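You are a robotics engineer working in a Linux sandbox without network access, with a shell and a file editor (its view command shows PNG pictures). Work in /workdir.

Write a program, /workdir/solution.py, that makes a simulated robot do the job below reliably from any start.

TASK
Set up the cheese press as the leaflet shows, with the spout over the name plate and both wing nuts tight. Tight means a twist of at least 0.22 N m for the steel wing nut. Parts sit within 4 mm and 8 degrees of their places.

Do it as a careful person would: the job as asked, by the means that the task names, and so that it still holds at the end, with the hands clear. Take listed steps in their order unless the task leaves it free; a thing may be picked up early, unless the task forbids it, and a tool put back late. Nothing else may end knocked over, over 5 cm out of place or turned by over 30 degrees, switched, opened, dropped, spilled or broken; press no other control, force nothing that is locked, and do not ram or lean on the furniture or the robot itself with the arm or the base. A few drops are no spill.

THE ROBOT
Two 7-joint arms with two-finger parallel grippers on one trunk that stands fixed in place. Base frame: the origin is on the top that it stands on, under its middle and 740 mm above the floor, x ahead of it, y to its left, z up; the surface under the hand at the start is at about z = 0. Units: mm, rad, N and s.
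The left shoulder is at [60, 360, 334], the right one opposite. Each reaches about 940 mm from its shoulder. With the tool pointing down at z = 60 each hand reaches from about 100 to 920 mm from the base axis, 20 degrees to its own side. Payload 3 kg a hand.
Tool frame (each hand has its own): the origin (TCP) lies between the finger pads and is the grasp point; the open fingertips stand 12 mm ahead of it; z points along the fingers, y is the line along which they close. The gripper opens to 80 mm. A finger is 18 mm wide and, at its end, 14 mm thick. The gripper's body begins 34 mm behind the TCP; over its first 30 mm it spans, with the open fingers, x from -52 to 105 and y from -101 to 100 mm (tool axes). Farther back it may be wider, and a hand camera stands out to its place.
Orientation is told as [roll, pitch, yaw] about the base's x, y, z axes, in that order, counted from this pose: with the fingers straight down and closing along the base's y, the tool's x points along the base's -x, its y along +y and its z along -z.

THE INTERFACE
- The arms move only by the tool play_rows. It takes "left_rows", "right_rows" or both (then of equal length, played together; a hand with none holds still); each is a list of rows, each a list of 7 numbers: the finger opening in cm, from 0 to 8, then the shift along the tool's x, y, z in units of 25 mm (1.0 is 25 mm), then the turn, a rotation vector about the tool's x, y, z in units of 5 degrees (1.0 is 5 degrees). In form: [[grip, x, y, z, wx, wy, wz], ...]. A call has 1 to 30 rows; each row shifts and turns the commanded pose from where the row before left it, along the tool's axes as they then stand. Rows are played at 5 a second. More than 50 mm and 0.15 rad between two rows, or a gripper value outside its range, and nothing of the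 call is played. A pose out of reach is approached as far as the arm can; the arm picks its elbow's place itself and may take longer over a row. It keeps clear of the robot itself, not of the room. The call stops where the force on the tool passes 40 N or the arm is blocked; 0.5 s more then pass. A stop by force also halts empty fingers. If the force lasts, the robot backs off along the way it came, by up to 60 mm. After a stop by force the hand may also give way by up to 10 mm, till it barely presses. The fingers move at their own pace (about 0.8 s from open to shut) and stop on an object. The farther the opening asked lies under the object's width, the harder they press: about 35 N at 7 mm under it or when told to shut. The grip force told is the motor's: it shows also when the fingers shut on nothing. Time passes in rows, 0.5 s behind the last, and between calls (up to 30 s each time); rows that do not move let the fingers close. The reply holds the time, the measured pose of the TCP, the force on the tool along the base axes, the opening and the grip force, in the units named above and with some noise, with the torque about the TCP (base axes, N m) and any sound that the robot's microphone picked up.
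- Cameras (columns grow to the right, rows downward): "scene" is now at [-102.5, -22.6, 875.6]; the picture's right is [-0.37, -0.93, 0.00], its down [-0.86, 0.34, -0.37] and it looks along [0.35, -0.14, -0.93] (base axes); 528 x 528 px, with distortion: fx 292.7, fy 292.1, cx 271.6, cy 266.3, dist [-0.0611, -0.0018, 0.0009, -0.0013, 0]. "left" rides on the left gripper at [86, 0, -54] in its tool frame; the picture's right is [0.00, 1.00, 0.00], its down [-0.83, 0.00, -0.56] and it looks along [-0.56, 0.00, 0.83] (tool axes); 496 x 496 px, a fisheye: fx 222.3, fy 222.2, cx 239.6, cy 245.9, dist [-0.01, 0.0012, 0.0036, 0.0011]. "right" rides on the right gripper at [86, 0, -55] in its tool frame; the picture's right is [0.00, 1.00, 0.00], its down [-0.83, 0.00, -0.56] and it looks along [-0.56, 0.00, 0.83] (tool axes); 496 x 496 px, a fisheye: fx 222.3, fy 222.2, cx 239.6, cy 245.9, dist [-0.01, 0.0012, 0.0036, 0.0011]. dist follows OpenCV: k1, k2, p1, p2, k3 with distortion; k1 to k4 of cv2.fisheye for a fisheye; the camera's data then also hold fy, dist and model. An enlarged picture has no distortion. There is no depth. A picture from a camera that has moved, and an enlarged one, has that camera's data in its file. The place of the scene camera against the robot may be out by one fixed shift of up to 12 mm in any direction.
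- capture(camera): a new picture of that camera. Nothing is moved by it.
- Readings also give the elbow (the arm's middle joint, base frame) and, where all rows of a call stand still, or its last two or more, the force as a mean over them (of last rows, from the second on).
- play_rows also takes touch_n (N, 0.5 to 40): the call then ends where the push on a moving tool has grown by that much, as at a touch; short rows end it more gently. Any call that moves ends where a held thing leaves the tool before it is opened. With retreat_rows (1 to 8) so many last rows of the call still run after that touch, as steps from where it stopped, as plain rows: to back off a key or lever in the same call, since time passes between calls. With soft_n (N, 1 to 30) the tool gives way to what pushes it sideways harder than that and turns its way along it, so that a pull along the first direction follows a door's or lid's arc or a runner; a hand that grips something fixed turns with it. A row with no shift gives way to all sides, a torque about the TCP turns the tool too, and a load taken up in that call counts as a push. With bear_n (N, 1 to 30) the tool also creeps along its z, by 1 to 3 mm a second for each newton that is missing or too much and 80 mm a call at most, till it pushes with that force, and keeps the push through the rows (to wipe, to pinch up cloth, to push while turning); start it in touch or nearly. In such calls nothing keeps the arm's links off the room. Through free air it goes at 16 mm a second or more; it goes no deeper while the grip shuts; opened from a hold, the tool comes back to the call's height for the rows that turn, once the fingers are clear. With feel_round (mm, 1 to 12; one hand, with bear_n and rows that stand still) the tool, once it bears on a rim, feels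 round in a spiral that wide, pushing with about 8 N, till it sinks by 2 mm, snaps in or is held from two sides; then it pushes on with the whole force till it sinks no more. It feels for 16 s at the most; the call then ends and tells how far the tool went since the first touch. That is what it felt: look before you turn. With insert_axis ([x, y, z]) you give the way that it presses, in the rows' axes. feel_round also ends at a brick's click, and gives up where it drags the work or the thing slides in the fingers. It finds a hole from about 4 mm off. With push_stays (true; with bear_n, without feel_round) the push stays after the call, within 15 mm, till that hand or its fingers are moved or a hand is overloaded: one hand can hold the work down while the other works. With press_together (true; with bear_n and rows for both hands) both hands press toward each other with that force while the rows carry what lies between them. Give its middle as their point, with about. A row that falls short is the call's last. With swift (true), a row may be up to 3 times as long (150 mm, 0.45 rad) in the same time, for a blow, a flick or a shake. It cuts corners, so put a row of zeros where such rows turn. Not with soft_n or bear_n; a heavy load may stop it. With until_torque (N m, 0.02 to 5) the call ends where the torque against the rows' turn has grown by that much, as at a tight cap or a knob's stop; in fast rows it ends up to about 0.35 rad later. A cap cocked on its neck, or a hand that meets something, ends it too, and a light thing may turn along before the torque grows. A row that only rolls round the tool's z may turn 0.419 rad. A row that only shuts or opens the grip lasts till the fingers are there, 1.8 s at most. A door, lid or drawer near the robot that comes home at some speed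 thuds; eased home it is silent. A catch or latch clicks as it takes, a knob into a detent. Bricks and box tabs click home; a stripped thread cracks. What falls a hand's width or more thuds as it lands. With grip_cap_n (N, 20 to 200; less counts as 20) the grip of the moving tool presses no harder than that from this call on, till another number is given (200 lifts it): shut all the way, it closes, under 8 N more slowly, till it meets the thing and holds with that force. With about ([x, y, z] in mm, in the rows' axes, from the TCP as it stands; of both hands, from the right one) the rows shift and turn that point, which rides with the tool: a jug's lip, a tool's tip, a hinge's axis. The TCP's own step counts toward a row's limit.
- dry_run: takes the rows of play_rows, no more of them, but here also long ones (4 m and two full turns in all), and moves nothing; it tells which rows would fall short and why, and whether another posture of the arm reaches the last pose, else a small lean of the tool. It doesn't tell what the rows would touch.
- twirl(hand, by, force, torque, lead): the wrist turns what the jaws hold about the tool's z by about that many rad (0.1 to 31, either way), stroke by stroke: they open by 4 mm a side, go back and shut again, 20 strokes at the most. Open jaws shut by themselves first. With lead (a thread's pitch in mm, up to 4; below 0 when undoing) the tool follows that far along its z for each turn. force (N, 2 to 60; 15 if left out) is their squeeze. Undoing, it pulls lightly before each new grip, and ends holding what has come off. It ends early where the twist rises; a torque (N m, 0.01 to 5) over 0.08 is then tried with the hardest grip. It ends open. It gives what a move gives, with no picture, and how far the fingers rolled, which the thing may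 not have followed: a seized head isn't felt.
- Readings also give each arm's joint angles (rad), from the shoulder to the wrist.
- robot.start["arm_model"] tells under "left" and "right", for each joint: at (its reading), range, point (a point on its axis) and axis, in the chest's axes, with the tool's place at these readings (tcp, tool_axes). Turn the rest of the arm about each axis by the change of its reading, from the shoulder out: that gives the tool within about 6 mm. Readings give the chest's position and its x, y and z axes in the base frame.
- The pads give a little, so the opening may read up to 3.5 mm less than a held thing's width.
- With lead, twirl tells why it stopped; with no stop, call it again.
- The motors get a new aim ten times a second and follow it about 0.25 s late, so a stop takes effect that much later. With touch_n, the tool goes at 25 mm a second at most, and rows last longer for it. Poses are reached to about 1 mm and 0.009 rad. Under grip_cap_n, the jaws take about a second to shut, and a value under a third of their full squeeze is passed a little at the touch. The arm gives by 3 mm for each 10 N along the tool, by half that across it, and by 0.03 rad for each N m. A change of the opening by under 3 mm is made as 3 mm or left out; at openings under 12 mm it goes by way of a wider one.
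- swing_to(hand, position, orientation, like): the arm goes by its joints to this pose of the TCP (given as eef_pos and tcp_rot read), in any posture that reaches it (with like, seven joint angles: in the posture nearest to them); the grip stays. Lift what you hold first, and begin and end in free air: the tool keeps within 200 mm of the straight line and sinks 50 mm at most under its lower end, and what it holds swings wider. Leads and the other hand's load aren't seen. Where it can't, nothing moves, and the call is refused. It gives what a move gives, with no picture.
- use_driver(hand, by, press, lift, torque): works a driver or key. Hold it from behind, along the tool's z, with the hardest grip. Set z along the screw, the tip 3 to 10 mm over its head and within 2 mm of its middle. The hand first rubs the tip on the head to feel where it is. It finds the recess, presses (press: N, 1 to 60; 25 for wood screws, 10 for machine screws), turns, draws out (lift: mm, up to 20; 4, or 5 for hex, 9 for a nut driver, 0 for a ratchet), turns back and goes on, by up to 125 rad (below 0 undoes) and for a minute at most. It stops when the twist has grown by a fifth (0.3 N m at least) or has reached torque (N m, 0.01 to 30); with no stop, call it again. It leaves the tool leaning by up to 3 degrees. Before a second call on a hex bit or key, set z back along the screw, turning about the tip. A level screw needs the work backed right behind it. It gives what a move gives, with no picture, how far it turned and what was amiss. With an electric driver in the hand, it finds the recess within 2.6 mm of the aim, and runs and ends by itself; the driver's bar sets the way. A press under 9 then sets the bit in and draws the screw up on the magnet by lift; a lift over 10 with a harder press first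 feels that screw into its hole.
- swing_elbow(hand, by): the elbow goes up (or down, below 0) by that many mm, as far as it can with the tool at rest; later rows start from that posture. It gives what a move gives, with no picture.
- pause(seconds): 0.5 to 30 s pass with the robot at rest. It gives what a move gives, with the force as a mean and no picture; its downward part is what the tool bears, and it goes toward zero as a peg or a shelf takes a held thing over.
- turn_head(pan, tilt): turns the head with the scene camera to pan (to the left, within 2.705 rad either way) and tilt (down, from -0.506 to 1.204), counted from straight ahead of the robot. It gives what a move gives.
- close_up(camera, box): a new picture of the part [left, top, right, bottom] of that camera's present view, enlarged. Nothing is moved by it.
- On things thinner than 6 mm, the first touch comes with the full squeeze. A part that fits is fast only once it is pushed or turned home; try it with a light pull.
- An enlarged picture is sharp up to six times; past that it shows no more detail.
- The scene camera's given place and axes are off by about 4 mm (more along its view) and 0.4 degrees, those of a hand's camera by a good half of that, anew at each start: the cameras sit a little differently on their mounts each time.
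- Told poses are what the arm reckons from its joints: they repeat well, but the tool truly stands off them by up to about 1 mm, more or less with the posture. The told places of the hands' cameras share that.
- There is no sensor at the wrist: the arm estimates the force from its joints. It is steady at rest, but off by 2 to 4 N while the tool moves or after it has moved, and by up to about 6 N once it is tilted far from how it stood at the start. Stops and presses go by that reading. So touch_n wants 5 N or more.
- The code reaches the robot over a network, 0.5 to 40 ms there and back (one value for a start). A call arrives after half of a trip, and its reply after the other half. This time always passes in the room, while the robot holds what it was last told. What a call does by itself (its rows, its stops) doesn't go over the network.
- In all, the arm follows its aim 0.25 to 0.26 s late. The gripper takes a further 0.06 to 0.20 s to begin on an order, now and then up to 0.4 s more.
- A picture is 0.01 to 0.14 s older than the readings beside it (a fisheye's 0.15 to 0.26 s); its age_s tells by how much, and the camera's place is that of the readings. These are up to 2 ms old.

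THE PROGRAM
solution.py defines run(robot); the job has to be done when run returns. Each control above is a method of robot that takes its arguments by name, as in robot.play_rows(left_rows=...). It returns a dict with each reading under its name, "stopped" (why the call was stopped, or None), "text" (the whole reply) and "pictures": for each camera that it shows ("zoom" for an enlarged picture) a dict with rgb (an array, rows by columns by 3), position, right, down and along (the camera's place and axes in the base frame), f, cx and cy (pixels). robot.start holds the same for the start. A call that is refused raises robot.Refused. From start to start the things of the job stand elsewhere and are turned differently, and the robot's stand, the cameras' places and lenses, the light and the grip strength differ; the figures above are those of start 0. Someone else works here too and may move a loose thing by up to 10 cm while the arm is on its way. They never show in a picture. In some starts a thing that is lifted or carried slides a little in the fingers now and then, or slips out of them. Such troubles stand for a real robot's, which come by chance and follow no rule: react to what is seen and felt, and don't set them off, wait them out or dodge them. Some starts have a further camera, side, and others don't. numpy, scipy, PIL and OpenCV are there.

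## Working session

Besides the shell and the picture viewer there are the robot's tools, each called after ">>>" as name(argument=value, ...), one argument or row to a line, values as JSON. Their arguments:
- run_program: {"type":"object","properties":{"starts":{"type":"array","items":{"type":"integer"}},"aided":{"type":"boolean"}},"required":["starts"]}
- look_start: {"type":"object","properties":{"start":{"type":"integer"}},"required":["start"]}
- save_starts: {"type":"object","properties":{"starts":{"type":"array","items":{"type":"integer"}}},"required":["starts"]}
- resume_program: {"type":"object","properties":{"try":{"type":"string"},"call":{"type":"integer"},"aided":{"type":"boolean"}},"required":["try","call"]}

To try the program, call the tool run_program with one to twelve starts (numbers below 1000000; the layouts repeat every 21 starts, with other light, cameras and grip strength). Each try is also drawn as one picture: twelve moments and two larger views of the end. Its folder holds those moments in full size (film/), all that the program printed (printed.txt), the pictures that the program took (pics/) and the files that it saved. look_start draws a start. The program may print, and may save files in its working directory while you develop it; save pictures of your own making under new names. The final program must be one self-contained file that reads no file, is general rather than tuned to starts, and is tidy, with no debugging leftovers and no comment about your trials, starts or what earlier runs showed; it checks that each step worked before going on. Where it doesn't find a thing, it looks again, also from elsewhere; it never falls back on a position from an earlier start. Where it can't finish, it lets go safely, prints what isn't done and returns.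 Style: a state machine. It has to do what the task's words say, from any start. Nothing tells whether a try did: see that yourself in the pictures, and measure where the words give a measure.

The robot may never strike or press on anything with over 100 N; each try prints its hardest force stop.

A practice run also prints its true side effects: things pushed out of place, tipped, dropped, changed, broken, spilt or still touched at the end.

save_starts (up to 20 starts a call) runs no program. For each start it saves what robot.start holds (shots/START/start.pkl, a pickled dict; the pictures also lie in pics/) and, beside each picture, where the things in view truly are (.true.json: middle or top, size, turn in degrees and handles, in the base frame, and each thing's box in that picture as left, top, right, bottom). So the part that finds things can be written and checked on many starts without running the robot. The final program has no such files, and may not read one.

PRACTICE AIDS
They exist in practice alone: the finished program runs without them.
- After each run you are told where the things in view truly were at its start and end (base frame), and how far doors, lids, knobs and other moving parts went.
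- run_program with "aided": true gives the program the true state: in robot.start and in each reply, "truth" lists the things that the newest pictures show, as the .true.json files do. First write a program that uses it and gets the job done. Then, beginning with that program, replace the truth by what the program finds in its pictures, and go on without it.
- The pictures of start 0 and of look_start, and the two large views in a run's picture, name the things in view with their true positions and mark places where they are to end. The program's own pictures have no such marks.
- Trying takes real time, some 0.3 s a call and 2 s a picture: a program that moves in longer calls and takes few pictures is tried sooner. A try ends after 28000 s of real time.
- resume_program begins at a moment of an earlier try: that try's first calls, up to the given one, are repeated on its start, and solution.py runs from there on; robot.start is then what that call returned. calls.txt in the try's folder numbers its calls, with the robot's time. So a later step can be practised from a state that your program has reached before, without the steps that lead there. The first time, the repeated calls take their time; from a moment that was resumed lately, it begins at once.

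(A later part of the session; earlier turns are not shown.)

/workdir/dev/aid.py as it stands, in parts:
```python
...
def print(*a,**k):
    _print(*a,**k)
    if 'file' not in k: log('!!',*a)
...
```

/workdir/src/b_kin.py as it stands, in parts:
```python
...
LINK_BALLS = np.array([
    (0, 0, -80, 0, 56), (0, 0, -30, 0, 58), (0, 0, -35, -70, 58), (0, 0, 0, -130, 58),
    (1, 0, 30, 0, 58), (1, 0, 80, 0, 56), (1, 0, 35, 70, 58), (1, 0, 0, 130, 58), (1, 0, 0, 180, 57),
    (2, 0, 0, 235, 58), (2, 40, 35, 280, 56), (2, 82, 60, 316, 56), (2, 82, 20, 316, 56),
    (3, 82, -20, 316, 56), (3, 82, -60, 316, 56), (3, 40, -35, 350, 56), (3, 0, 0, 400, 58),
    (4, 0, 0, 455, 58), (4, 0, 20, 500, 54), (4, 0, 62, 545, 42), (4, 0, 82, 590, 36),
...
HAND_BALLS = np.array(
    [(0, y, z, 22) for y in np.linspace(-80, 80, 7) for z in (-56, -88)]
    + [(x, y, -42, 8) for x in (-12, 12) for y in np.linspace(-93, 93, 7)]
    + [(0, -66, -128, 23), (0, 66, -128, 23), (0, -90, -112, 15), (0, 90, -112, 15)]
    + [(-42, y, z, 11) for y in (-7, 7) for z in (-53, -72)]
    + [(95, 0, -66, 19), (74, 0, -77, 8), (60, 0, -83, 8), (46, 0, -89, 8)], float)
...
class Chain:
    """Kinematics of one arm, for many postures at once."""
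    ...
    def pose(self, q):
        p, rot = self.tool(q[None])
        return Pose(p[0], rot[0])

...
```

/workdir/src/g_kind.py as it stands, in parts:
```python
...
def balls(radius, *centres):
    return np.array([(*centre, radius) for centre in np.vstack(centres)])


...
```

```bash
cd /workdir && awk '/STATE tighten/{f=1} f' runs/031_start28/log.txt | cut -c1-230 | head -130
```

```text
STATE tighten call 511 t481 placed 9 setbacks 0
  #512 swing l t484.4 p[409.9, 360.1, 621.6] r[-0.004, 0.348, 0.0] F[-0.6, -1.1, 0.4] T[0.08, -0.18, 0.12] g56.2/0   qerr 0.01 [ 0.01 -0.28 -0.01  1.57  0.    2.2   0.  ]
  #513 swing r t489.5 p[390.6, 144.1, 335.0] r[0.002, 0.004, -2.621] F[0.8, 1.5, 0.2] T[-0.06, -0.04, -0.07] g57.8/0   qerr 0.06 [ 0.56  0.18  0.47  1.85 -0.09  1.13 -2.61]
  #514 swing r t490.4 p[390.6, 144.4, 275.0] r[0.002, 0.001, -2.623] F[2.3, -2.5, 2.6] T[0.24, 0.2, 0.13] g57.8/0   qerr 0.01 [ 0.5   0.25  0.53  1.93 -0.15  0.99 -2.57]
  #515 play_ r t491.6 p[390.4, 143.4, 275.0] r[0.002, 0.002, -2.614] F[2.6, -0.9, 2.3] T[0.14, 0.24, 0.11] g53.8/0    
  #516 play_ r t492.3 p[390.8, 143.8, 255.2] r[0.002, 0.002, -2.614] F[1.1, -1.0, 1.2] T[0.13, 0.12, 0.02] g53.8/0    
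  #517 play_ r t493.0 p[390.8, 143.8, 254.8] r[0.002, 0.002, -2.614] F[1.3, -1.2, 1.0] T[0.16, 0.13, 0.03] g53.8/0    
  #519 pic 164 {'camera': 'right'}
  #520 pic 165 {'camera': 'right', 'box': [183, 225, 289, 331]}
  #521 play_ r t496.0 p[391.0, 143.9, 255.4] r[0.003, -0.002, 1.063] F[1.3, -0.3, 1.0] T[0.07, -0.03, 0.01] g53.8/0    
  #523 pic 166 {'camera': 'right'}
  #524 pic 167 {'camera': 'right', 'box': [187, 237, 278, 328]}
   locate m0.74 n181 moved [-1.7 -1.5  1.1] 1.2deg
  #525 play_ r t497.9 p[389.1, 142.5, 255.0] r[0.003, -0.002, 1.065] F[0.0, 1.8, 0.4] T[-0.12, -0.14, 0.01] g53.8/0    
=nut at [389.2 142.5 221.6] err [ 0.2 -0.5  0.6] yaw -69/-69.0 tilt 0/0 z 210.1
  #526 play_ r t500.0 p[389.1, 142.5, 222.7] r[0.003, 0.0, 1.065] F[0.8, 0.2, 2.3] T[-0.07, -0.05, 0.04] g53.8/0 {'touch_n': 6.0}   
  #527 play_ r t501.1 p[389.3, 142.6, 223.1] r[0.003, -0.002, 1.597] F[1.7, 0.0, 1.1] T[-0.01, 0.07, 0.03] g53.8/0    
  #528 play_ r t501.8 p[389.1, 142.7, 223.2] r[0.003, -0.002, 1.595] F[1.7, 0.0, 1.1] T[-0.01, 0.08, 0.04] g53.8/0    
  #529 play_ r t502.9 p[389.1, 142.7, 223.1] r[0.003, -0.002, 1.595] F[1.7, -0.1, 1.0] T[0.0, 0.08, 0.02] g19.7/0    
  #530 play_ r t504.2 p[389.6, 142.0, 222.7] r[0.002, -0.004, 0.138] F[5.1, -0.4, -0.1] T[-0.02, 0.18, 0.03] g19.8/1 {'until_torque': 0.9}   
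  #531 play_ r t505.4 p[389.5, 142.7, 223.3] r[0.002, -0.004, 0.147] F[3.4, -0.1, -0.6] T[0.05, 0.29, -0.03] g53.9/0    
  #532 play_ r t507.7 p[389.0, 143.0, 223.0] r[0.004, 0.002, -2.611] F[0.8, -0.6, 1.4] T[-0.02, -0.03, 0.02] g53.9/0    
  #533 play_ r t508.8 p[389.0, 143.0, 223.0] r[0.004, 0.002, -2.62] F[1.2, -1.5, 1.1] T[0.13, 0.04, 0.04] g19.8/0    
  #534 play_ r t511.1 p[389.5, 142.1, 222.6] r[-0.002, -0.002, 0.131] F[4.2, -1.5, 0.7] T[-0.06, 0.2, 0.12] g20.2/1 {'until_torque': 0.9}   
  #535 play_ r t512.2 p[389.5, 142.2, 222.5] r[-0.002, -0.002, 0.141] F[3.0, 0.8, -0.1] T[-0.1, 0.28, 0.08] g54.2/0    
  #536 play_ r t514.5 p[389.1, 142.9, 223.2] r[0.0, 0.005, -2.609] F[2.6, 0.0, 1.9] T[0.06, 0.23, 0.11] g54.2/0    
  #537 play_ r t515.7 p[389.3, 142.8, 223.4] r[0.0, 0.005, -2.619] F[2.0, 0.7, 2.8] T[-0.01, 0.15, 0.1] g20.2/0    
  #538 play_ r t518.6 p[389.4, 142.4, 223.5] r[0.0, 0.0, 0.145] F[1.5, -0.1, 2.3] T[0.0, 0.04, 0.06] g19.5/0 {'until_torque': 0.9}   
  #539 play_ r t519.5 p[389.1, 142.4, 222.4] r[-0.002, 0.0, 0.145] F[2.4, -0.1, 2.3] T[0.02, 0.16, 0.07] g53.6/0    
  #540 play_ r t521.8 p[389.5, 142.8, 223.2] r[0.0, 0.0, -2.609] F[0.6, -0.9, 0.4] T[-0.03, -0.05, 0.06] g53.6/0    
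  #541 play_ r t522.9 p[389.0, 142.6, 223.1] r[0.0, 0.0, -2.62] F[0.3, -0.4, -0.3] T[-0.07, -0.07, 0.07] g19.5/0    
  #542 play_ r t525.2 p[389.7, 141.8, 222.7] r[-0.002, -0.003, 0.138] F[3.7, -2.1, 2.2] T[-0.02, 0.07, 0.12] g19.8/1 {'until_torque': 0.9}   
  #543 play_ r t526.4 p[389.6, 141.9, 222.6] r[-0.002, -0.004, 0.148] F[1.4, 0.0, 1.7] T[-0.03, 0.02, 0.05] g54.1/0    
  #544 play_ r t528.7 p[389.4, 142.2, 222.5] r[0.0, 0.002, -2.614] F[0.0, 0.9, 0.2] T[-0.22, -0.13, 0.01] g54.1/0    
  #545 play_ r t529.8 p[389.3, 142.2, 222.9] r[0.0, 0.002, -2.614] F[0.0, 0.8, 0.7] T[-0.21, -0.11, 0.02] g20.0/0    
  #546 play_ r t532.1 p[389.4, 141.5, 222.8] r[0.0, -0.002, 0.132] F[5.1, -0.1, 0.3] T[-0.13, 0.18, 0.19] g20.2/1 {'until_torque': 0.9}   
  #547 play_ r t533.2 p[389.6, 142.7, 222.8] r[0.0, -0.002, 0.145] F[0.8, -0.1, 0.9] T[-0.02, -0.01, 0.13] g54.1/0    
  #548 play_ r t535.5 p[388.8, 142.7, 223.2] r[0.002, 0.002, -2.607] F[0.7, 1.1, 1.2] T[-0.06, -0.07, 0.09] g54.1/0    
  #549 play_ r t536.6 p[388.9, 142.6, 223.2] r[0.002, 0.002, -2.618] F[0.5, 0.6, 1.3] T[-0.06, -0.06, 0.08] g20.2/0    
  #550 play_ r t539.5 p[389.5, 142.2, 223.3] r[-0.002, -0.003, 0.143] F[1.1, 0.3, 0.2] T[-0.03, 0.02, 0.09] g20.2/0 {'until_torque': 0.9}   
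  #551 play_ r t540.6 p[389.3, 142.9, 223.1] r[-0.002, -0.003, 0.143] F[1.0, 0.2, 1.0] T[-0.05, -0.05, 0.05] g54.1/0    
  #552 play_ r t542.9 p[389.1, 142.5, 222.8] r[0.0, 0.003, -2.613] F[-0.9, -0.2, -0.3] T[-0.07, -0.21, 0.02] g54.1/0    
  #553 play_ r t544.0 p[389.2, 142.4, 222.8] r[0.0, 0.004, -2.616] F[-0.6, 0.6, 0.1] T[-0.16, -0.15, 0.05] g20.2/0    
  #554 play_ r t546.3 p[389.6, 141.7, 222.4] r[0.0, -0.002, 0.134] F[2.8, -0.6, 1.1] T[-0.03, -0.04, 0.05] g20.3/1 {'until_torque': 0.9}   
  #555 play_ r t547.5 p[389.2, 142.7, 223.4] r[0.0, -0.002, 0.147] F[2.1, 0.0, 2.0] T[0.02, 0.07, 0.01] g54.2/0    
  #556 play_ r t549.8 p[389.0, 142.5, 222.9] r[0.0, 0.003, -2.613] F[2.4, -1.1, 1.9] T[0.08, 0.05, 0.06] g54.2/0    
  #557 play_ r t550.9 p[389.2, 142.7, 223.0] r[0.0, 0.004, -2.621] F[1.7, -0.9, 0.3] T[0.06, 0.0, 0.09] g20.3/0    
  #558 play_ r t553.2 p[389.3, 142.2, 222.9] r[-0.002, -0.002, 0.139] F[1.6, -0.7, -0.5] T[0.04, 0.04, 0.05] g20.0/0 {'until_torque': 0.9}   
  #559 play_ r t554.7 p[389.3, 142.3, 223.0] r[-0.002, -0.002, 0.141] F[1.2, -0.4, -0.5] T[0.01, 0.0, 0.03] g54.1/0    
  #560 play_ r t557.0 p[389.6, 142.5, 222.8] r[0.0, 0.003, -2.613] F[2.5, 1.6, 1.4] T[-0.15, 0.13, 0.05] g54.1/0    
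  #561 play_ r t558.1 p[389.6, 142.5, 222.7] r[0.0, 0.003, -2.614] F[2.8, 2.0, 1.4] T[-0.2, 0.16, 0.07] g20.0/0    
  #562 play_ r t560.5 p[389.6, 142.0, 222.4] r[0.0, -0.004, 0.14] F[5.5, -0.7, 0.5] T[0.02, 0.25, 0.08] g20.2/0 {'until_torque': 0.9}   
  #563 play_ r t561.6 p[389.4, 142.6, 223.0] r[0.0, -0.004, 0.14] F[2.8, 0.2, 1.9] T[0.02, 0.2, 0.01] g54.2/0    
  #564 play_ r t563.9 p[389.4, 142.6, 222.6] r[0.002, 0.002, -2.609] F[3.2, -1.1, 0.0] T[0.18, 0.21, 0.04] g54.2/0    
  #565 play_ r t565.0 p[389.4, 142.6, 222.5] r[0.002, 0.003, -2.621] F[2.2, -0.9, 1.1] T[0.15, 0.18, 0.04] g20.2/0    
  #566 play_ r t571.5 p[389.6, 142.5, 222.9] r[0.002, -0.002, 1.59] F[2.7, -0.5, 1.2] T[0.14, 0.06, 0.11] g20.6/1 {'until_torque': 0.45}   
  #567 play_ r t576.2 p[388.9, 142.1, 223.0] r[-0.003, 0.0, 0.142] F[2.0, -2.0, 0.9] T[0.18, 0.04, 0.03] g19.7/0 {'until_torque': 0.45}   
  #568 play_ r t577.8 p[388.9, 142.1, 223.0] r[-0.003, 0.0, 0.143] F[0.9, -1.4, 1.2] T[0.18, 0.04, 0.01] g53.8/0    
  #569 play_ r t580.1 p[389.2, 142.0, 222.4] r[0.0, 0.0, -2.613] F[0.5, -1.1, 0.8] T[0.08, -0.05, -0.03] g53.8/0    
  #570 play_ r t581.2 p[389.2, 142.2, 222.6] r[0.0, 0.0, -2.621] F[0.9, -1.0, 0.6] T[0.09, -0.03, -0.03] g19.7/0    
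  #571 play_ r t588.1 p[389.5, 143.0, 222.9] r[0.002, -0.002, 1.588] F[1.3, 0.5, 0.5] T[-0.11, 0.06, 0.1] g20.0/1 {'until_torque': 0.45}   
  #572 play_ r t592.8 p[390.1, 142.4, 222.8] r[0.0, 0.0, 0.138] F[2.7, -3.4, 1.3] T[0.15, 0.04, 0.09] g20.2/1 {'until_torque': 0.45}   
  #573 play_ r t593.9 p[388.9, 142.5, 222.7] r[0.0, 0.0, 0.138] F[1.9, -0.4, 0.3] T[0.1, 0.05, 0.08] g54.1/0    
  #574 play_ r t596.2 p[389.0, 142.5, 223.0] r[0.0, 0.003, -2.616] F[0.6, -2.2, 0.9] T[0.28, -0.01, 0.0] g54.1/0    
  #575 play_ r t597.4 p[389.2, 142.5, 223.1] r[0.0, 0.006, -2.627] F[-0.3, -0.9, 0.6] T[0.16, -0.12, 0.05] g20.2/0    
  #576 play_ r t603.9 p[389.7, 142.8, 223.1] r[0.0, -0.002, 1.583] F[3.2, 2.0, 2.0] T[-0.16, 0.07, 0.0] g20.3/1 {'until_torque': 0.45}   
  #577 play_ r t608.6 p[389.8, 142.3, 222.7] r[-0.003, 0.002, 0.131] F[3.2, -2.7, 1.4] T[0.0, -0.08, 0.19] g20.5/1 {'until_torque': 0.45}   
  #578 play_ r t609.7 p[388.9, 142.3, 222.8] r[-0.003, 0.002, 0.131] F[2.7, -1.2, 1.6] T[0.1, 0.07, 0.17] g54.4/0    
  #579 play_ r t612.0 p[389.7, 142.3, 223.3] r[-0.002, -0.004, -2.621] F[1.1, -0.1, 0.9] T[-0.01, 0.06, 0.03] g54.4/0    
  #580 play_ r t613.1 p[389.6, 142.4, 223.3] r[-0.002, -0.003, -2.623] F[1.3, 0.0, 0.9] T[-0.02, 0.07, 0.03] g20.3/0    
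  #581 play_ r t619.7 p[389.8, 142.7, 222.9] r[-0.001, 0.0, 1.581] F[1.5, -0.3, 1.7] T[0.08, -0.04, 0.07] g19.8/1 {'until_torque': 0.45}   
  #582 play_ r t624.4 p[389.2, 142.1, 222.5] r[-0.005, -0.001, 0.131] F[3.6, -3.3, 1.7] T[0.08, 0.11, 0.07] g20.0/2 {'until_torque': 0.45}   
  #583 play_ r t625.5 p[389.2, 141.9, 222.4] r[0.002, -0.002, 0.129] F[2.1, -1.0, 1.2] T[0.09, 0.08, 0.06] g54.1/0    
  #584 play_ r t627.8 p[389.4, 142.4, 223.3] r[0.002, 0.003, -2.621] F[0.7, -0.1, 2.2] T[0.01, -0.07, 0.0] g54.1/0    
  #585 play_ r t628.9 p[389.4, 142.4, 223.2] r[0.002, 0.002, -2.634] F[0.7, 0.4, 2.0] T[-0.02, -0.12, 0.01] g20.0/0    
  #586 play_ r t635.4 p[389.7, 143.0, 223.0] r[0.0, -0.002, 1.581] F[1.5, 1.8, 0.2] T[-0.21, 0.04, 0.11] g20.3/0 {'until_torque': 0.45}   
  #587 play_ r t640.2 p[389.6, 142.0, 222.7] r[-0.003, -0.002, 0.129] F[2.1, -0.8, 1.3] T[-0.05, -0.09, 0.05] g20.3/2 {'until_torque': 0.45}   
  #588 play_ r t641.3 p[389.1, 142.2, 222.7] r[-0.003, -0.002, 0.129] F[0.1, 0.9, 0.6] T[-0.03, -0.11, 0.02] g54.4/0    
  #589 play_ r t643.6 p[389.0, 142.0, 223.1] r[-0.002, 0.005, -2.625] F[2.1, 0.8, 1.0] T[-0.05, 0.05, 0.03] g54.4/0    
  #590 play_ r t644.7 p[389.4, 142.0, 223.2] r[-0.002, 0.005, -2.63] F[1.0, 0.7, 1.2] T[-0.07, -0.04, -0.01] g20.3/0    
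  #591 play_ r t651.2 p[389.5, 143.0, 223.0] r[-0.003, -0.002, 1.576] F[2.9, 1.4, 2.1] T[-0.12, -0.01, 0.06] g19.8/1 {'until_torque': 0.45}   
  #592 play_ r t655.9 p[389.8, 142.5, 222.6] r[0.0, 0.002, 0.126] F[3.6, -1.9, 2.0] T[0.03, 0.02, 0.09] g19.8/1 {'until_torque': 0.45}   
  #593 play_ r t657.1 p[388.8, 142.4, 222.7] r[0.0, 0.002, 0.126] F[1.3, 0.0, 1.5] T[0.07, -0.01, 0.03] g53.9/0    
  #594 play_ r t659.4 p[389.0, 142.5, 223.2] r[0.0, 0.0, -2.625] F[1.2, 0.9, -0.6] T[-0.11, 0.03, 0.0] g53.9/0    
  #595 play_ r t660.5 p[389.1, 142.4, 223.2] r[0.0, 0.0, -2.636] F[1.1, 1.1, -0.3] T[-0.15, 0.01, 0.02] g19.8/0    
  #596 play_ r t667.0 p[389.4, 142.9, 222.5] r[-0.002, -0.002, 1.576] F[0.5, 0.3, 0.3] T[0.12, -0.13, 0.07] g20.2/1 {'until_torque': 0.45}   
  #597 play_ r t671.7 p[389.4, 142.0, 222.6] r[0.0, 0.002, 0.124] F[1.3, -2.2, 1.0] T[0.07, -0.25, 0.01] g20.2/1 {'until_torque': 0.45}   
  #598 play_ r t672.8 p[389.3, 142.8, 222.5] r[0.0, 0.002, 0.122] F[-0.6, -1.2, 0.7] T[0.09, -0.26, -0.03] g54.4/0    
  #599 play_ r t675.1 p[389.2, 142.6, 223.0] r[0.002, 0.002, -2.634] F[-0.3, -0.1, -0.4] T[0.01, -0.09, 0.08] g54.4/0    
  #600 play_ r t676.3 p[389.0, 142.7, 223.1] r[0.002, 0.002, -2.642] F[0.0, -0.5, -0.2] T[0.05, -0.05, 0.07] g20.3/0    
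  #601 play_ r t682.8 p[389.3, 142.9, 222.8] r[0.002, -0.002, 1.569] F[2.1, -1.3, 0.7] T[0.12, -0.07, 0.0] g20.2/1 {'until_torque': 0.45}   
  #602 play_ r t687.5 p[389.5, 141.9, 222.6] r[-0.002, 0.0, 0.12] F[1.0, -0.4, -0.5] T[0.0, -0.15, 0.15] g20.2/1 {'until_torque': 0.45}   
  #603 play_ r t688.6 p[389.3, 142.1, 222.6] r[-0.002, 0.0, 0.12] F[-0.5, -0.4, 0.5] T[0.04, -0.15, 0.14] g54.1/0    
  #604 play_ r t690.9 p[389.5, 142.6, 223.0] r[0.0, 0.003, -2.635] F[2.1, 0.0, 1.3] T[0.05, 0.03, -0.04] g54.1/0    
  #605 play_ r t692.1 p[389.5, 142.7, 223.0] r[0.0, 0.004, -2.648] F[2.2, 0.7, 0.7] T[-0.01, 0.05, -0.02] g20.2/0    
  #606 play_ r t698.6 p[389.6, 142.8, 223.3] r[-0.002, 0.0, 1.564] F[2.9, -0.2, -0.2] T[0.07, 0.09, -0.03] g20.2/1 {'until_torque': 0.45}   
  #607 play_ r t703.3 p[389.4, 141.8, 222.5] r[-0.003, -0.003, 0.11] F[3.6, -2.7, 2.2] T[0.18, 0.04, 0.09] g20.2/1 {'until_torque': 0.45}   
  #608 play_ r t704.4 p[389.0, 142.1, 222.6] r[-0.003, -0.002, 0.119] F[2.1, -0.7, 1.8] T[0.09, 0.15, 0.06] g54.1/0    
  #609 play_ r t706.7 p[389.1, 142.1, 222.8] r[-0.002, 0.004, -2.637] F[1.8, -1.1, 0.4] T[0.19, 0.08, 0.01] g54.1/0    
  #610 play_ r t707.8 p[389.2, 142.2, 222.9] r[-0.002, 0.003, -2.646] F[2.1, -0.1, 2.0] T[0.03, 0.11, -0.01] g20.2/0    
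  #611 play_ r t713.6 p[389.0, 142.9, 222.9] r[0.0, 0.002, 1.923] F[-1.3, -0.2, 3.1] T[0.0, -0.04, 0.67] g21.1/13 {'until_torque': 0.45} ['stopped in row 27 (right hand): the torque grew by the amount asked; the commanded pose is 
  #612 play_ r t714.5 p[389.6, 143.0, 222.8] r[0.0, 0.002, 2.152] F[0.9, -1.2, 1.3] T[0.09, -0.01, -0.02] g29.6/0  ['stopped in row 2 (right hand): the held thing left the tool; the commanded pose is now the measured one']  
   cpu tighten 2.3
!! tighten: the right arm was stopped: stopped in row 2 (right hand): the held thing left the tool; the commanded pose is now the measured one
STATE recover call 612 t714 placed 9 setbacks 1
  #614 play_ r t718.1 p[389.5, 142.9, 222.7] r[0.0, 0.002, 2.152] F[0.6, -1.3, 0.6] T[0.13, -0.04, -0.03] g53.8/0    
  #615 play_ r t719.4 p[389.3, 142.9, 262.8] r[0.0, 0.002, 2.152] F[1.3, -1.1, 0.0] T[0.11, 0.0, -0.09] g53.8/0    
  #616 play_ r t721.0 p[389.0, 142.8, 320.4] r[0.0, 0.002, 2.152] F[0.7, 0.6, -0.8] T[-0.06, 0.01, -0.03] g53.8/0    
   cpu recover 0.0
STATE survey call 616 t721 placed 9 setbacks 1
  #617 swing r t722.5 p[445.9, 99.7, 346.8] r[0.22, 0.148, 1.538] F[-1.1, -0.6, -1.3] T[0.01, -0.11, 0.0] g53.8/0   qerr 0.00 [ 0.62  0.32  0.26  1.57  0.    1.51 -0.64]
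  #618 swing r t725.0 p[411.2, -359.3, 621.2] r[-0.002, 0.346, 0.0] F[0.2, 0.0, 0.8] T[-0.04, 0.05, 0.01] g53.8/0   qerr 0.01 [ 0.01 -0.28 -0.    1.57 -0.    2.2   0.  ]
  #620 pic 168 {'camera': 'left'}
  #621 pic 169 {'camera': 'left', 'box': [48, 82, 184, 217]}
  #622 pic 170 {'camera': 'left', 'box': [145, 76, 284, 214]}
  #623 pic 171 {'camera': 'left', 'box': [253, 77, 391, 215]}
  #624 pic 172 {'camera': 'left', 'box': [57, 193, 181, 317]}
  #625 pic 173 {'camera': 'left', 'box': [144, 185, 284, 325]}
  #626 pic 174 {'camera': 'left', 'box': [258, 191, 386, 319]}
  #628 pic 175 {'camera': 'right'}
  #629 pic 176 {'camera': 'right', 'box': [296, 81, 432, 217]}
  #630 pic 177 {'camera': 'right', 'box': [196, 74, 335, 214]}
  #631 pic 178 {'camera': 'right', 'box': [88, 75, 226, 214]}
  #632 pic 179 {'camera': 'right', 'box': [299, 192, 423, 317]}
  #633 pic 180 {'camera': 'right', 'box': [195, 184, 336, 325]}
  #634 pic 181 {'camera': 'right', 'box': [93, 190, 222, 319]}
=press True at [371.8  57.2 111.1] err [-0.2  0.2  1.1] yaw -101/-101.0 tilt 0/0
=found leaflet 0.64 at [ 616.5 -196.5  132.5]
=found base 0.87 at [371.8  57.2 111.1] err [-0.2  0.2  1.1] yaw -101/-101.0 tilt 0/0
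=found drip tray 0.82 at [359.7  59.1  42. ] err [ 0.7  1.1 -0. ] yaw -97/-97.0 tilt 0/0
```

```bash
cd /workdir && grep "^END" runs/031_start28/log.txt | cut -c1-1500; grep "^END" runs/031_start35/log.txt | cut -c1-1500; ls runs/031_start28/ runs/031_start28/film; ls runs/031_start28/pics | tail -5; grep -n "=nut\|locate" runs/031_start28/log.txt | tail -12; cat dev/data.py; cat mont.py
```

```text
END [('press base', [372.0, 57.0, 110.0], -101.0, 0), ('drip tray', [359.0, 58.0, 42.0], -97.0, 0), ('curd hoop', [374.0, 57.0, 73.0], 157.0, 0), ('follower disc', [373.0, 56.0, 101.0], -178.0, 0), ('pusher block', [374.0, 56.0, 122.0], 158.0, 0), ('press beam', [372.0, 57.0, 160.0], 79.0, 4), ('press spring', [355.0, -29.0, 193.0], 28.0, 2), ('press spring', [389.0, 144.0, 182.0], 110.0, 0), ('steel wing nut', [355.0, -30.0, 221.0], 168.0, 0), ('steel wing nut', [389.0, 143.0, 210.0], -26.0, 0)]
END [('press base', [336.0, 162.0, 110.0], -104.0, 0), ('drip tray', [320.0, 166.0, 42.0], -104.0, 0), ('curd hoop', [334.0, 163.0, 73.0], -66.0, 0), ('follower disc', [333.0, 162.0, 101.0], -121.0, 0), ('pusher block', [333.0, 162.0, 122.0], -107.0, 0), ('press beam', [336.0, 162.0, 160.0], -104.0, 4), ('press spring', [314.0, 77.0, 193.0], 14.0, 2), ('press spring', [357.0, 248.0, 182.0], 49.0, 1), ('steel wing nut', [358.0, 248.0, 210.0], 30.0, 0), ('steel wing nut', [314.0, 77.0, 221.0], -104.0, 1)]
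runs/031_start28/:
calls.txt
film
film.png
log.txt
pics
printed.txt
rec.pkl
solution.py
states.pkl

runs/031_start28/film:
00_0s.png
01_44s.png
02_77s.png
03_116s.png
04_165s.png
05_231s.png
06_354s.png
07_489s.png
08_640s.png
09_752s.png
10_879s.png
11_975s.png
969_left.png
970_zoom.json
970_zoom.png
975_scene.json
975_scene.png
756:   locate m0.65 n99 moved [-0.  -0.4  0. ] -1.0deg
771:   locate m0.74 n181 moved [-1.7 -1.5  1.1] 1.2deg
773:=nut at [389.2 142.5 221.6] err [ 0.2 -0.5  0.6] yaw -69/-69.0 tilt 0/0 z 210.1
909:   locate m0.30 n180 moved [ 1.2 -3.2  0.4] 147.8deg
958:   locate m0.30 n180 moved [ 1.4 -2.7  0.5] 148.1deg
1007:   locate m0.33 n180 moved [ 0.3 -2.3  0.7] 140.7deg
1056:   locate m0.30 n176 moved [-5.5 -3.3 -0.1] 59.0deg
1105:   locate m0.32 n188 moved [-5.7 -3.6 -1.4] 39.4deg
1153:   locate m0.32 n188 moved [-5.6 -3.9 -1.4] 39.2deg
1204:   locate m0.31 n178 moved [-1.4 -1.7  0.6] -2.8deg
1254:   locate m0.32 n179 moved [ 0.1 -2.3  0.4] 139.9deg
1306:   locate m0.32 n182 moved [ 0.1 -0.9 -1.1] -0.3deg
import glob,pickle,json,cv2,numpy as np
def loadpic(f):
    p=json.load(open(f.replace('.png','.json'))); p['rgb']=cv2.imread(f)[...,::-1].copy(); p['file']=f
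    for k in('position','right','down','along'): p[k]=np.array(p[k])
    return p
def records(d):
    R=pickle.load(open(d+'/rec.pkl','rb')); F=[f for f in sorted(glob.glob(d+'/pics/*.png'),key=lambda f:int(f.split('/')[-1].split('_')[0])) if '/000_' not in f]
    assert len(F)>=len(R),(d,len(F),len(R))
    for r,f in zip(R,F): r['file']=f
    return R
def all_truth(R):
    S={}
    for r in R:
        for t in r['truth'] or []:
            if not any(u['name']==t['name'] and np.linalg.norm(np.subtract(u['centre'],t['centre']))<4 for u in S.values()): S[len(S)]=t
    return list(S.values())
SURVEYS=[d[:-8] for d in sorted(glob.glob('/workdir/runs/0[23][890]_start*/rec.pkl'))]
import sys, cv2, numpy as np
def montage(files, out, cols, size=None):
    ims=[]
    for f in files:
        im=cv2.imread(f) if isinstance(f,str) else f
        if size: im=cv2.resize(im,(size,size),interpolation=cv2.INTER_AREA)
        if isinstance(f,str):
            cv2.putText(im,'/'.join(f.split('/')[-3:]).replace('/pics','').replace('.png',''),(3,14),cv2.FONT_HERSHEY_SIMPLEX,0.45,(0,255,255),1)
        ims.append(im)
    h=max(i.shape[0] for i in ims); w=max(i.shape[1] for i in ims)
    rows=(len(ims)+cols-1)//cols
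    M=np.zeros((rows*h,cols*w,3),np.uint8)
    for i,im in enumerate(ims):
        M[(i//cols)*h:(i//cols)*h+im.shape[0],(i%cols)*w:(i%cols)*w+im.shape[1]]=im
    cv2.imwrite(out,M)
if __name__=='__main__':
    montage(sys.argv[4:],sys.argv[1],int(sys.argv[2]),int(sys.argv[3]) or None)
```

```bash
cd /workdir && awk '/STATE tighten/{f=1} f' runs/031_start35/log.txt | grep -v "pic \|=found\|cpu" | cut -c1-260 | awk 'NR<14 || /stopped|STATE|!!|=nut|blocked/' | head -60
```

```text
STATE tighten call 510 t477 placed 9 setbacks 0
  #511 swing l t479.8 p[409.4, 360.6, 621.5] r[0.002, 0.344, 0.005] F[1.3, 0.3, -1.0] T[0.06, 0.13, -0.01] g55.9/0   qerr 0.02 [ 0.02 -0.28 -0.01  1.57 -0.    2.2   0.01]
  #512 swing r t482.5 p[577.0, -434.1, 537.1] r[0.003, 0.583, 1.078] F[0.2, -0.9, -0.8] T[0.16, 0.31, 0.03] g45.1/0   qerr 0.02 [ 0.08  0.07 -0.01  1.48 -0.51  1.89 -1.1 ]
  #513 swing r t484.2 p[604.2, -66.0, 385.2] r[0.253, 0.288, 2.473] F[0.0, -1.2, -0.1] T[0.23, 0.13, -0.06] g45.1/0   qerr 0.02 [ 0.34  0.3   0.32  1.54 -0.43  1.51 -1.72]
  #514 swing r t485.8 p[355.2, 248.4, 274.1] r[0.007, -0.003, -2.613] F[0.0, -1.1, 0.1] T[0.47, -0.03, 0.02] g45.1/0   qerr 0.01 [ 0.56  0.54  0.68  1.59 -0.37  1.15 -2.33]
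  #515 play_ r t487.1 p[355.8, 248.7, 275.2] r[0.002, -0.002, -2.616] F[-0.2, -1.0, 0.0] T[0.19, 0.12, -0.02] g54.1/0    
  #516 play_ r t487.9 p[356.0, 248.6, 254.5] r[0.004, -0.004, -2.618] F[-0.4, -1.0, 0.5] T[0.23, 0.17, -0.2] g54.1/0    
  #517 play_ r t488.6 p[356.9, 247.8, 255.4] r[-0.007, 0.0, -2.616] F[-0.4, -1.0, -0.1] T[0.0, 0.11, -0.14] g54.1/0    
  #518 play_ r t489.3 p[356.7, 248.3, 254.6] r[0.003, -0.002, -2.616] F[-0.1, -0.7, -0.5] T[0.17, -0.06, -0.07] g54.1/0    
  #519 play_ r t490.0 p[356.5, 248.4, 254.6] r[0.002, -0.002, -2.616] F[-0.1, -0.8, -0.4] T[0.18, -0.07, -0.08] g54.1/0    
  #523 play_ r t493.0 p[356.6, 248.5, 255.5] r[0.0, -0.002, 1.056] F[0.6, -0.7, 0.1] T[0.01, 0.07, -0.19] g54.1/0    
   locate m0.68 n180 moved [ 1.1 -1.6 -0.2] -0.2deg
  #527 play_ r t494.9 p[357.2, 246.7, 255.0] r[0.0, 0.0, 1.064] F[0.0, -0.4, -0.8] T[-0.1, 0.22, -0.27] g54.1/0    
=nut at [357.5 246.7 220.2] err [-0.5 -1.3 -0.8] yaw -13/-13.0 tilt 0/0 z 208.8
  #615 play_ r t746.0 p[356.9, 247.1, 223.2] r[0.0, -0.002, 2.901] F[0.2, -1.6, -0.5] T[0.29, 0.05, 0.39] g21.1/11 {'until_torque': 0.45} ['stopped in row 13 (right hand): the torque grew by the amount asked; the commanded pose is now the measured one']  
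  #616 play_ r t747.0 p[356.6, 247.1, 223.3] r[-0.002, -0.002, 3.126] F[0.6, -0.2, -1.2] T[0.18, 0.21, -0.17] g20.0/0  ['stopped in row 2 (right hand): the held thing left the tool; the commanded pose is now the measured one']  
!! tighten: the right arm was stopped: stopped in row 2 (right hand): the held thing left the tool; the commanded pose is now the measured one
STATE recover call 616 t747 placed 9 setbacks 1
STATE survey call 620 t754 placed 9 setbacks 1
STATE tighten call 641 t765 placed 9 setbacks 1
!! tighten: the wing nut is not seen on its rod
STATE recover call 654 t781 placed 9 setbacks 2
STATE survey call 657 t786 placed 9 setbacks 2
  #659 swing r t789.7 p[578.2, -331.0, 480.7] r[-0.131, 0.433, -0.155] F[0.1, -0.2, -2.1] T[0.16, 0.37, -0.21] g54.1/0  ['the right wrist leant on something, up to 346 N', 'stops so far: 1', 'stopped (right hand): the arm was blocked (hand on something outside
!! survey: the right arm was stopped: stopped (right hand): the arm was blocked (hand on something outside); the commanded pose is now the measured one
STATE recover call 659 t790 placed 9 setbacks 3
STATE survey call 660 t792 placed 9 setbacks 3
  #661 swing r t793.1 p[571.1, -330.9, 486.1] r[-0.125, 0.445, -0.147] F[0.8, -1.7, -0.7] T[0.31, 0.29, -0.29] g54.1/0  ['the right wrist leant on something, up to 36 N', 'stops so far: 2', 'stopped (right hand): the arm was blocked; the commanded pose is now 
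!! survey: the right arm was stopped: stopped (right hand): the arm was blocked; the commanded pose is now the measured one
STATE recover call 661 t793 placed 9 setbacks 4
STATE survey call 662 t796 placed 9 setbacks 4
  #663 swing r t796.5 p[568.4, -330.2, 489.4] r[-0.117, 0.441, -0.14] F[0.1, -2.3, -0.8] T[0.23, 0.22, -0.46] g54.1/0  ['the right wrist leant on something, up to 27 N', 'stops so far: 3', 'stopped (right hand): the arm was blocked; the commanded pose is now t
!! survey: the right arm was stopped: stopped (right hand): the arm was blocked; the commanded pose is now the measured one
STATE recover call 663 t796 placed 9 setbacks 5
STATE survey call 664 t799 placed 9 setbacks 5
  #665 swing r t800.0 p[558.3, -329.7, 497.6] r[-0.1, 0.45, -0.121] F[0.6, -1.3, -1.6] T[0.1, 0.24, -0.23] g54.1/0  ['the right wrist leant on something, up to 41 N', 'stops so far: 4', 'stopped (right hand): the arm was blocked; the commanded pose is now the 
!! survey: the right arm was stopped: stopped (right hand): the arm was blocked; the commanded pose is now the measured one
STATE recover call 665 t800 placed 9 setbacks 6
STATE survey call 666 t802 placed 9 setbacks 6
STATE tighten call 684 t809 placed 9 setbacks 6
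!! tighten: the wing nut is not seen on its rod
STATE recover call 696 t828 placed 9 setbacks 7
STATE survey call 699 t833 placed 9 setbacks 7
STATE tighten call 719 t844 placed 9 setbacks 7
!! tighten: the wing nut is not seen on its rod
STATE recover call 735 t863 placed 9 setbacks 8
STATE survey call 738 t868 placed 9 setbacks 8
STATE tighten call 757 t878 placed 9 setbacks 8
!! tighten: the wing nut is not seen on its rod
STATE recover call 772 t898 placed 9 setbacks 9
STATE survey call 775 t904 placed 9 setbacks 9
STATE tighten call 794 t912 placed 9 setbacks 9
!! tighten: the wing nut is not seen on its rod
STATE give_up call 806 t928 placed 9 setbacks 10
!! Not done: the wing nuts are not known to be tight
```

```bash
cd /workdir && grep -n "#6[45][0-9] \|#66[0-9] " runs/031_start35/log.txt | grep -v "pic " | cut -c1-420; grep -n "^65[5-9]\|^66[0-3]" runs/031_start35/calls.txt | cut -c1-400; ls runs/031_start35/film
```

```text
915:  #642 swing r t771.7 p[532.2, -182.5, 485.6] r[0.567, -0.011, 1.127] F[0.3, -1.1, 0.0] T[0.25, 0.1, -0.32] g54.1/0   qerr 0.02 [ 0.02  0.12  0.2   1.52  0.35  1.94 -0.86]
916:  #643 swing r t774.4 p[358.4, 245.6, 274.6] r[-0.002, 0.003, -2.615] F[-0.1, -0.7, -0.9] T[0.01, 0.28, -0.12] g54.1/0   qerr 0.02 [ 0.55  0.53  0.69  1.61 -0.37  1.13 -2.34]
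917:  #644 play_ r t775.2 p[358.4, 245.6, 274.5] r[-0.004, 0.002, -2.616] F[-0.1, -0.7, -0.8] T[0.02, 0.28, -0.11] g54.1/0    
918:  #645 play_ r t775.9 p[357.2, 245.8, 254.9] r[-0.004, 0.003, -2.616] F[-0.3, -0.4, 0.1] T[0.09, 0.09, -0.21] g54.1/0    
919:  #646 play_ r t776.6 p[358.1, 246.0, 254.6] r[0.005, 0.0, -2.616] F[-0.8, -1.2, 0.4] T[0.17, -0.04, -0.28] g54.1/0    
920:  #647 play_ r t777.3 p[358.2, 246.1, 254.9] r[0.005, 0.0, -2.616] F[-0.7, -1.3, 0.3] T[0.18, -0.03, -0.3] g54.1/0    
923:  #651 play_ r t780.3 p[358.0, 245.5, 254.9] r[0.0, 0.0, 1.06] F[0.0, -1.0, -0.3] T[0.19, 0.15, -0.14] g54.1/0    
930:  #656 play_ r t785.4 p[358.4, 245.9, 295.1] r[0.0, 0.0, 1.068] F[0.3, -0.6, -0.9] T[0.12, 0.17, -0.14] g54.1/0    
931:  #657 play_ r t786.5 p[358.6, 246.2, 320.4] r[0.0, 0.0, 1.068] F[0.3, -0.9, -0.4] T[0.24, 0.24, -0.27] g54.1/0    
934:  #658 swing r t788.4 p[590.4, -101.9, 411.0] r[-0.093, 0.269, 0.314] F[0.6, -1.7, -1.4] T[0.19, 0.32, -0.28] g54.1/0   qerr 0.01 [ 0.46  0.29  0.02  1.44 -0.05  1.69  0.15]
935:  #659 swing r t789.7 p[578.2, -331.0, 480.7] r[-0.131, 0.433, -0.155] F[0.1, -0.2, -2.1] T[0.16, 0.37, -0.21] g54.1/0  ['the right wrist leant on something, up to 346 N', 'stops so far: 1', 'stopped (right hand): the arm was blocked (hand on something outside); the commanded pose is now the measured one'] qerr 0.19 [ 0.21  0.21 -0.17  1.38 -0.01  2.01  0.17]
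941:  #661 swing r t793.1 p[571.1, -330.9, 486.1] r[-0.125, 0.445, -0.147] F[0.8, -1.7, -0.7] T[0.31, 0.29, -0.29] g54.1/0  ['the right wrist leant on something, up to 36 N', 'stops so far: 2', 'stopped (right hand): the arm was blocked; the commanded pose is now the measured one'] qerr 0.47 [ 0.21  0.19 -0.16  1.38 -0.01  2.03  0.16]
947:  #663 swing r t796.5 p[568.4, -330.2, 489.4] r[-0.117, 0.441, -0.14] F[0.1, -2.3, -0.8] T[0.23, 0.22, -0.46] g54.1/0  ['the right wrist leant on something, up to 27 N', 'stops so far: 3', 'stopped (right hand): the arm was blocked; the commanded pose is now the measured one'] qerr 0.46 [ 0.21  0.18 -0.16  1.39 -0.01  2.03  0.16]
953:  #665 swing r t800.0 p[558.3, -329.7, 497.6] r[-0.1, 0.45, -0.121] F[0.6, -1.3, -1.6] T[0.1, 0.24, -0.23] g54.1/0  ['the right wrist leant on something, up to 41 N', 'stops so far: 4', 'stopped (right hand): the arm was blocked; the commanded pose is now the measured one'] qerr 0.43 [ 0.21  0.15 -0.16  1.4  -0.    2.05  0.14]
959:  #667 swing r t804.7 p[410.6, -359.7, 621.7] r[0.003, 0.351, -0.002] F[0.3, 0.0, -1.0] T[0.17, 0.2, -0.32] g54.1/0  ['stops so far: 4'] qerr 0.01 [ 0.01 -0.28 -0.01  1.57  0.    2.2   0.  ]
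960:  #668 swing l t805.5 p[410.8, 360.0, 621.1] r[0.004, 0.349, 0.002] F[0.9, 0.3, -0.4] T[-0.01, 0.1, -0.05] g55.9/0  ['stops so far: 4'] qerr 0.02 [ 0.02 -0.28 -0.01  1.57 -0.    2.2   0.01]
655:655 784.1 s pause
656:656 785.4 s play_rows
657:657 786.5 s play_rows
658:658 788.4 s swing_to
659:659 789.7 s swing_to
660:660 792.2 s pause
661:661 793.1 s swing_to
662:662 795.6 s pause
663:663 796.5 s swing_to
00_0s.png
01_43s.png
02_78s.png
03_115s.png
04_160s.png
05_222s.png
06_344s.png
07_476s.png
08_633s.png
09_743s.png
10_871s.png
11_934s.png
```

View /workdir/runs/031_start35/film.png

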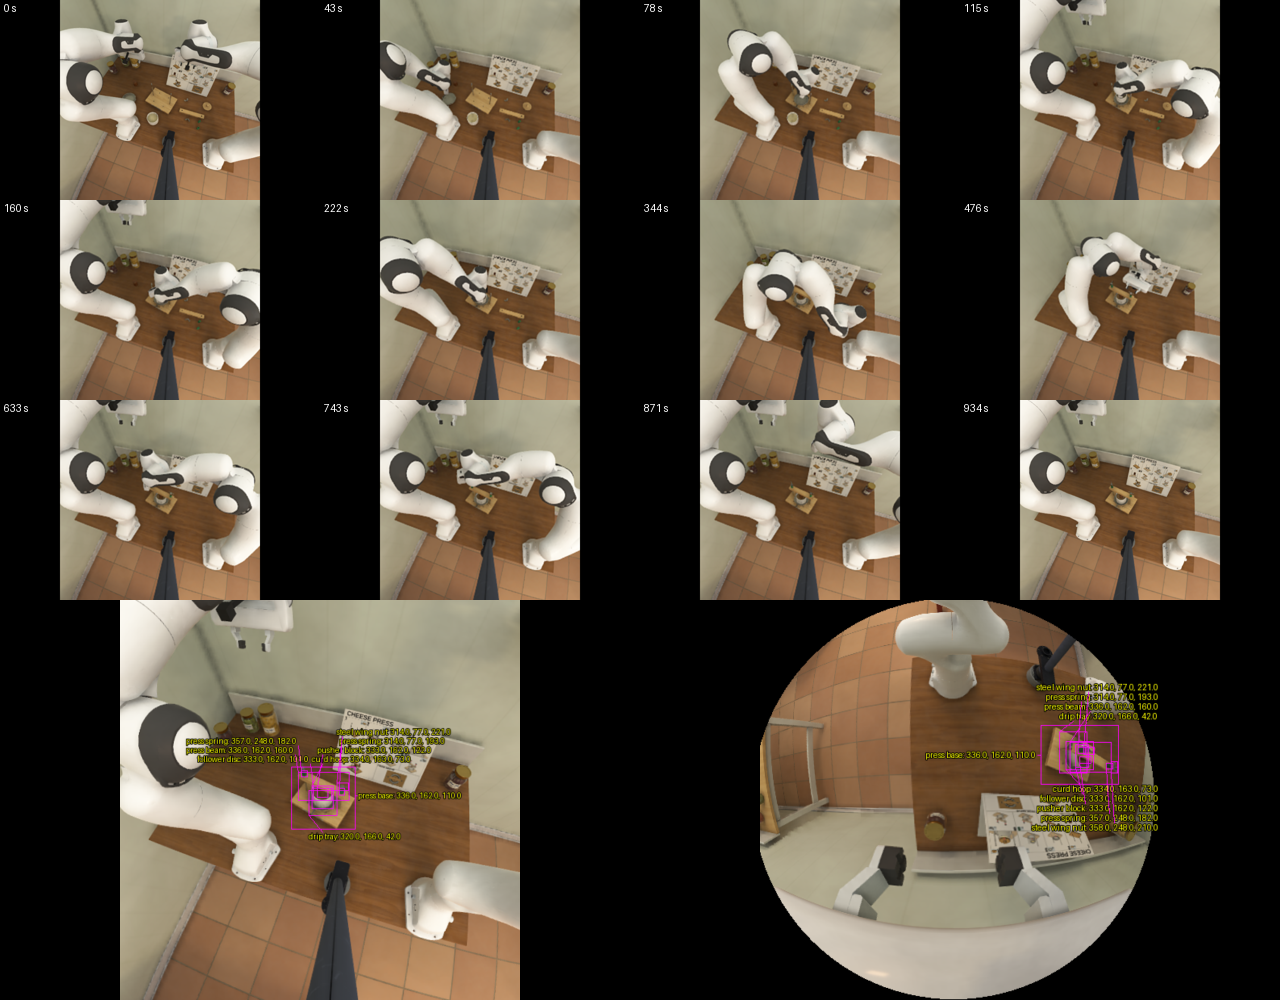

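```bash
cd /workdir && cat dev/mock.py; cat > /tmp/t.py <<'E'
import sys; sys.path.insert(0,'/workdir')
import numpy as np, solution as S
np.set_printoptions(precision=1,suppress=True,linewidth=200)
c=S.Chain('right',S.RANGES)
for q in ([0.46,0.29,0.02,1.44,-0.05,1.69,0.15],[0.21,0.21,-0.17,1.38,-0.01,2.01,0.17],[0.21,0.19,-0.16,1.38,-0.01,2.03,0.16],[0.21,0.15,-0.16,1.4,0,2.05,0.14],[0.08,0.07,-0.01,1.48,-0.51,1.89,-1.1],S.PARK):
    q=np.array(q); b=c.balls(q[None],S.HAND_BALLS)[0]; r=np.r_[S.LINK_BALLS[:,4],S.HAND_BALLS[:,3]]
    k=np.argsort(-(b[:,0]+r))[:3]
    print(q,c.pose(q).p,[(int(i),b[i],float(b[i,0]+r[i]).__round__(0)) for i in k])
E
python3 /tmp/t.py; cat runs/031_start35/printed.txt | tail -20 | cut -c1-300
```

```text
import sys,time,glob,os,pickle; sys.path[:0]=['/workdir','/workdir/dev']; os.chdir('/workdir')
for _f in sorted(glob.glob('/workdir/src/*.py')): exec(compile(open(_f).read(),_f,'exec'))
from lay import things
np.set_printoptions(precision=2,suppress=True,linewidth=200)
KINDS={'cheese press leaflet':LEAFLET,'press base':BASE,'drip tray':TRAY,'curd hoop':HOOP,'press beam':BEAM,'follower disc':FOLLOWER,'press spring':SPRING,'steel wing nut':NUT,'pusher block':PUSHER}
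def true_pose(t):
    P=flat(*t['centre'][:2],t['foot_top_z'][0],np.radians(t['yaw']))
    if t['name']=='drip tray': P=P@flat(0,14)
    if t['name']=='steel wing nut': P=P@ON_SIDE.shifted(np.array([0,11.5,8.5]))
    return P
class Rob: pass
def job_of(s,T=None):
    r=Rob(); r.start=pickle.load(open(f'shots/0/start.pkl','rb'))
    for h in('left','right'): r.start[h+'_joint angles']=PARK.tolist()
    j=Job(r); room=j.room; T=T or things(s); room.table=580
    for t in T:
        if t['name']=='canning jar':
            room.clutter.append(prism(*t['centre'][:2],0,t['size'][2]+5,t['size'][0]/2+14))
            if t['centre'][0]==620: room.table=t['centre'][1]+730+580
            if t['centre'][0]==690: room.table=t['centre'][1]-280+580
            continue
        th=Thing(KINDS[t['name']],true_pose(t))
        if th.kind is BASE: room.base=th
        elif th.kind is LEAFLET: room.leaflet=th
        else: room.loose.append(th)
    return j
def play(j,tag):
    room=j.room; out=[]
    for step in STEPS:
        for k in range(3):
            j.planner.solids=room.solids(); t=time.time()
            if not j.in_sight(): out.append('?'); break
            try: p=j.chooser.choose(step,0)
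            except Trouble as e: out.append('FAIL-'+step.kind.name); room.loose.remove([t for t in room.loose if t.kind is step.kind][0]); break
            out.append('%s%s%.0f/%.0fs'%(p.pick.hand.side[0],('' if p.to_press else 'RELAY')+('' if p.pick.idle is PARK else '*'),p.cost,time.time()-t))
            if p.to_press: room.loose.remove(p.thing); break
            tool=p.pick.hand.chain.pose(p.put.entry); p.thing.pose=(tool@p.grasp.inverse()).shifted(-UP*90)
        room.placed.append(Thing(step.kind,room.base.pose@step.seat,1,True))
    j.planner.solids=room.solids()
    for nut in room.placed[-2:]:
        ways=[Fork.way(nut.pose.p,a) for a in np.arange(12)*np.pi/6]
        R=[r for i in IDLE for h in j.hands for r in j.planner.reaches(h,ways,Load(FORK_OPEN),('rods',*room.placed),[5.*(i is not PARK)]*12,i)]
        out.append('F%.0f'%min(r.cost for r in R) if R else 'FAIL-fork')
    print(tag,room.base.pose.p[:2],' '.join(out),flush=True)
if __name__=='__main__':
    from data import *
    for d in list({int(d.split('start')[-1])%21:d for d in SURVEYS}.values())[int(sys.argv[1])::int(sys.argv[2])]:
        play(job_of(0,all_truth([r for r in records(d) if r['tag'] in('park','tile')])),d.split('/')[-1])
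[ 0.5  0.3  0.   1.4 -0.1  1.7  0.1] [588.2 -98.2 410.8] [(26, array([642.9, -57.6, 646.2]), 691.0), (27, array([634.4, -63.9, 609.7]), 681.0), (28, array([625.9, -70.2, 573.1]), 672.0)]
[ 0.2  0.2 -0.2  1.4 -0.   2.   0.2] [ 578.3 -334.5  477.9] [(26, array([ 685.6, -319.8,  697.7]), 734.0), (27, array([ 668.9, -322.1,  663.6]), 716.0), (28, array([ 652.3, -324.4,  629.5]), 698.0)]
[ 0.2  0.2 -0.2  1.4 -0.   2.   0.2] [ 570.7 -330.6  488.2] [(26, array([ 678. , -316.1,  708. ]), 726.0), (27, array([ 661.4, -318.3,  673.9]), 708.0), (28, array([ 644.7, -320.6,  639.8]), 691.0)]
[ 0.2  0.1 -0.2  1.4  0.   2.   0.1] [ 557.1 -330.3  500.9] [(26, array([ 664.7, -319.4,  720.8]), 713.0), (27, array([ 648. , -321.1,  686.7]), 695.0), (28, array([ 631.3, -322.8,  652.6]), 677.0)]
[ 0.1  0.1 -0.   1.5 -0.5  1.9 -1.1] [ 575.7 -433.4  538.8] [(60, array([ 684.5, -421.7,  631.9]), 699.0), (31, array([ 669.4, -428.6,  611.9]), 691.0), (58, array([ 667.6, -402.6,  645.3]), 691.0)]
[ 0.  -0.3  0.   1.6  0.   2.2  0. ] [ 410.1 -360.   621.6] [(26, array([ 493.7, -360. ,  851.8]), 542.0), (27, array([ 480.8, -360. ,  816.1]), 528.0), (28, array([ 467.8, -360. ,  780.4]), 514.0)]
tighten: the right arm was stopped: stopped in row 2 (right hand): the held thing left the tool; the commanded pose is now the measured one
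tighten: the wing nut is not seen on its rod
survey: the right arm was stopped: stopped (right hand): the arm was blocked (hand on something outside); the commanded pose is now the measured one
survey: the right arm was stopped: stopped (right hand): the arm was blocked; the commanded pose is now the measured one
survey: the right arm was stopped: stopped (right hand): the arm was blocked; the commanded pose is now the measured one
survey: the right arm was stopped: stopped (right hand): the arm was blocked; the commanded pose is now the measured one
tighten: the wing nut is not seen on its rod
tighten: the wing nut is not seen on its rod
tighten: the wing nut is not seen on its rod
tighten: the wing nut is not seen on its rod
Not done: the wing nuts are not known to be tight
```

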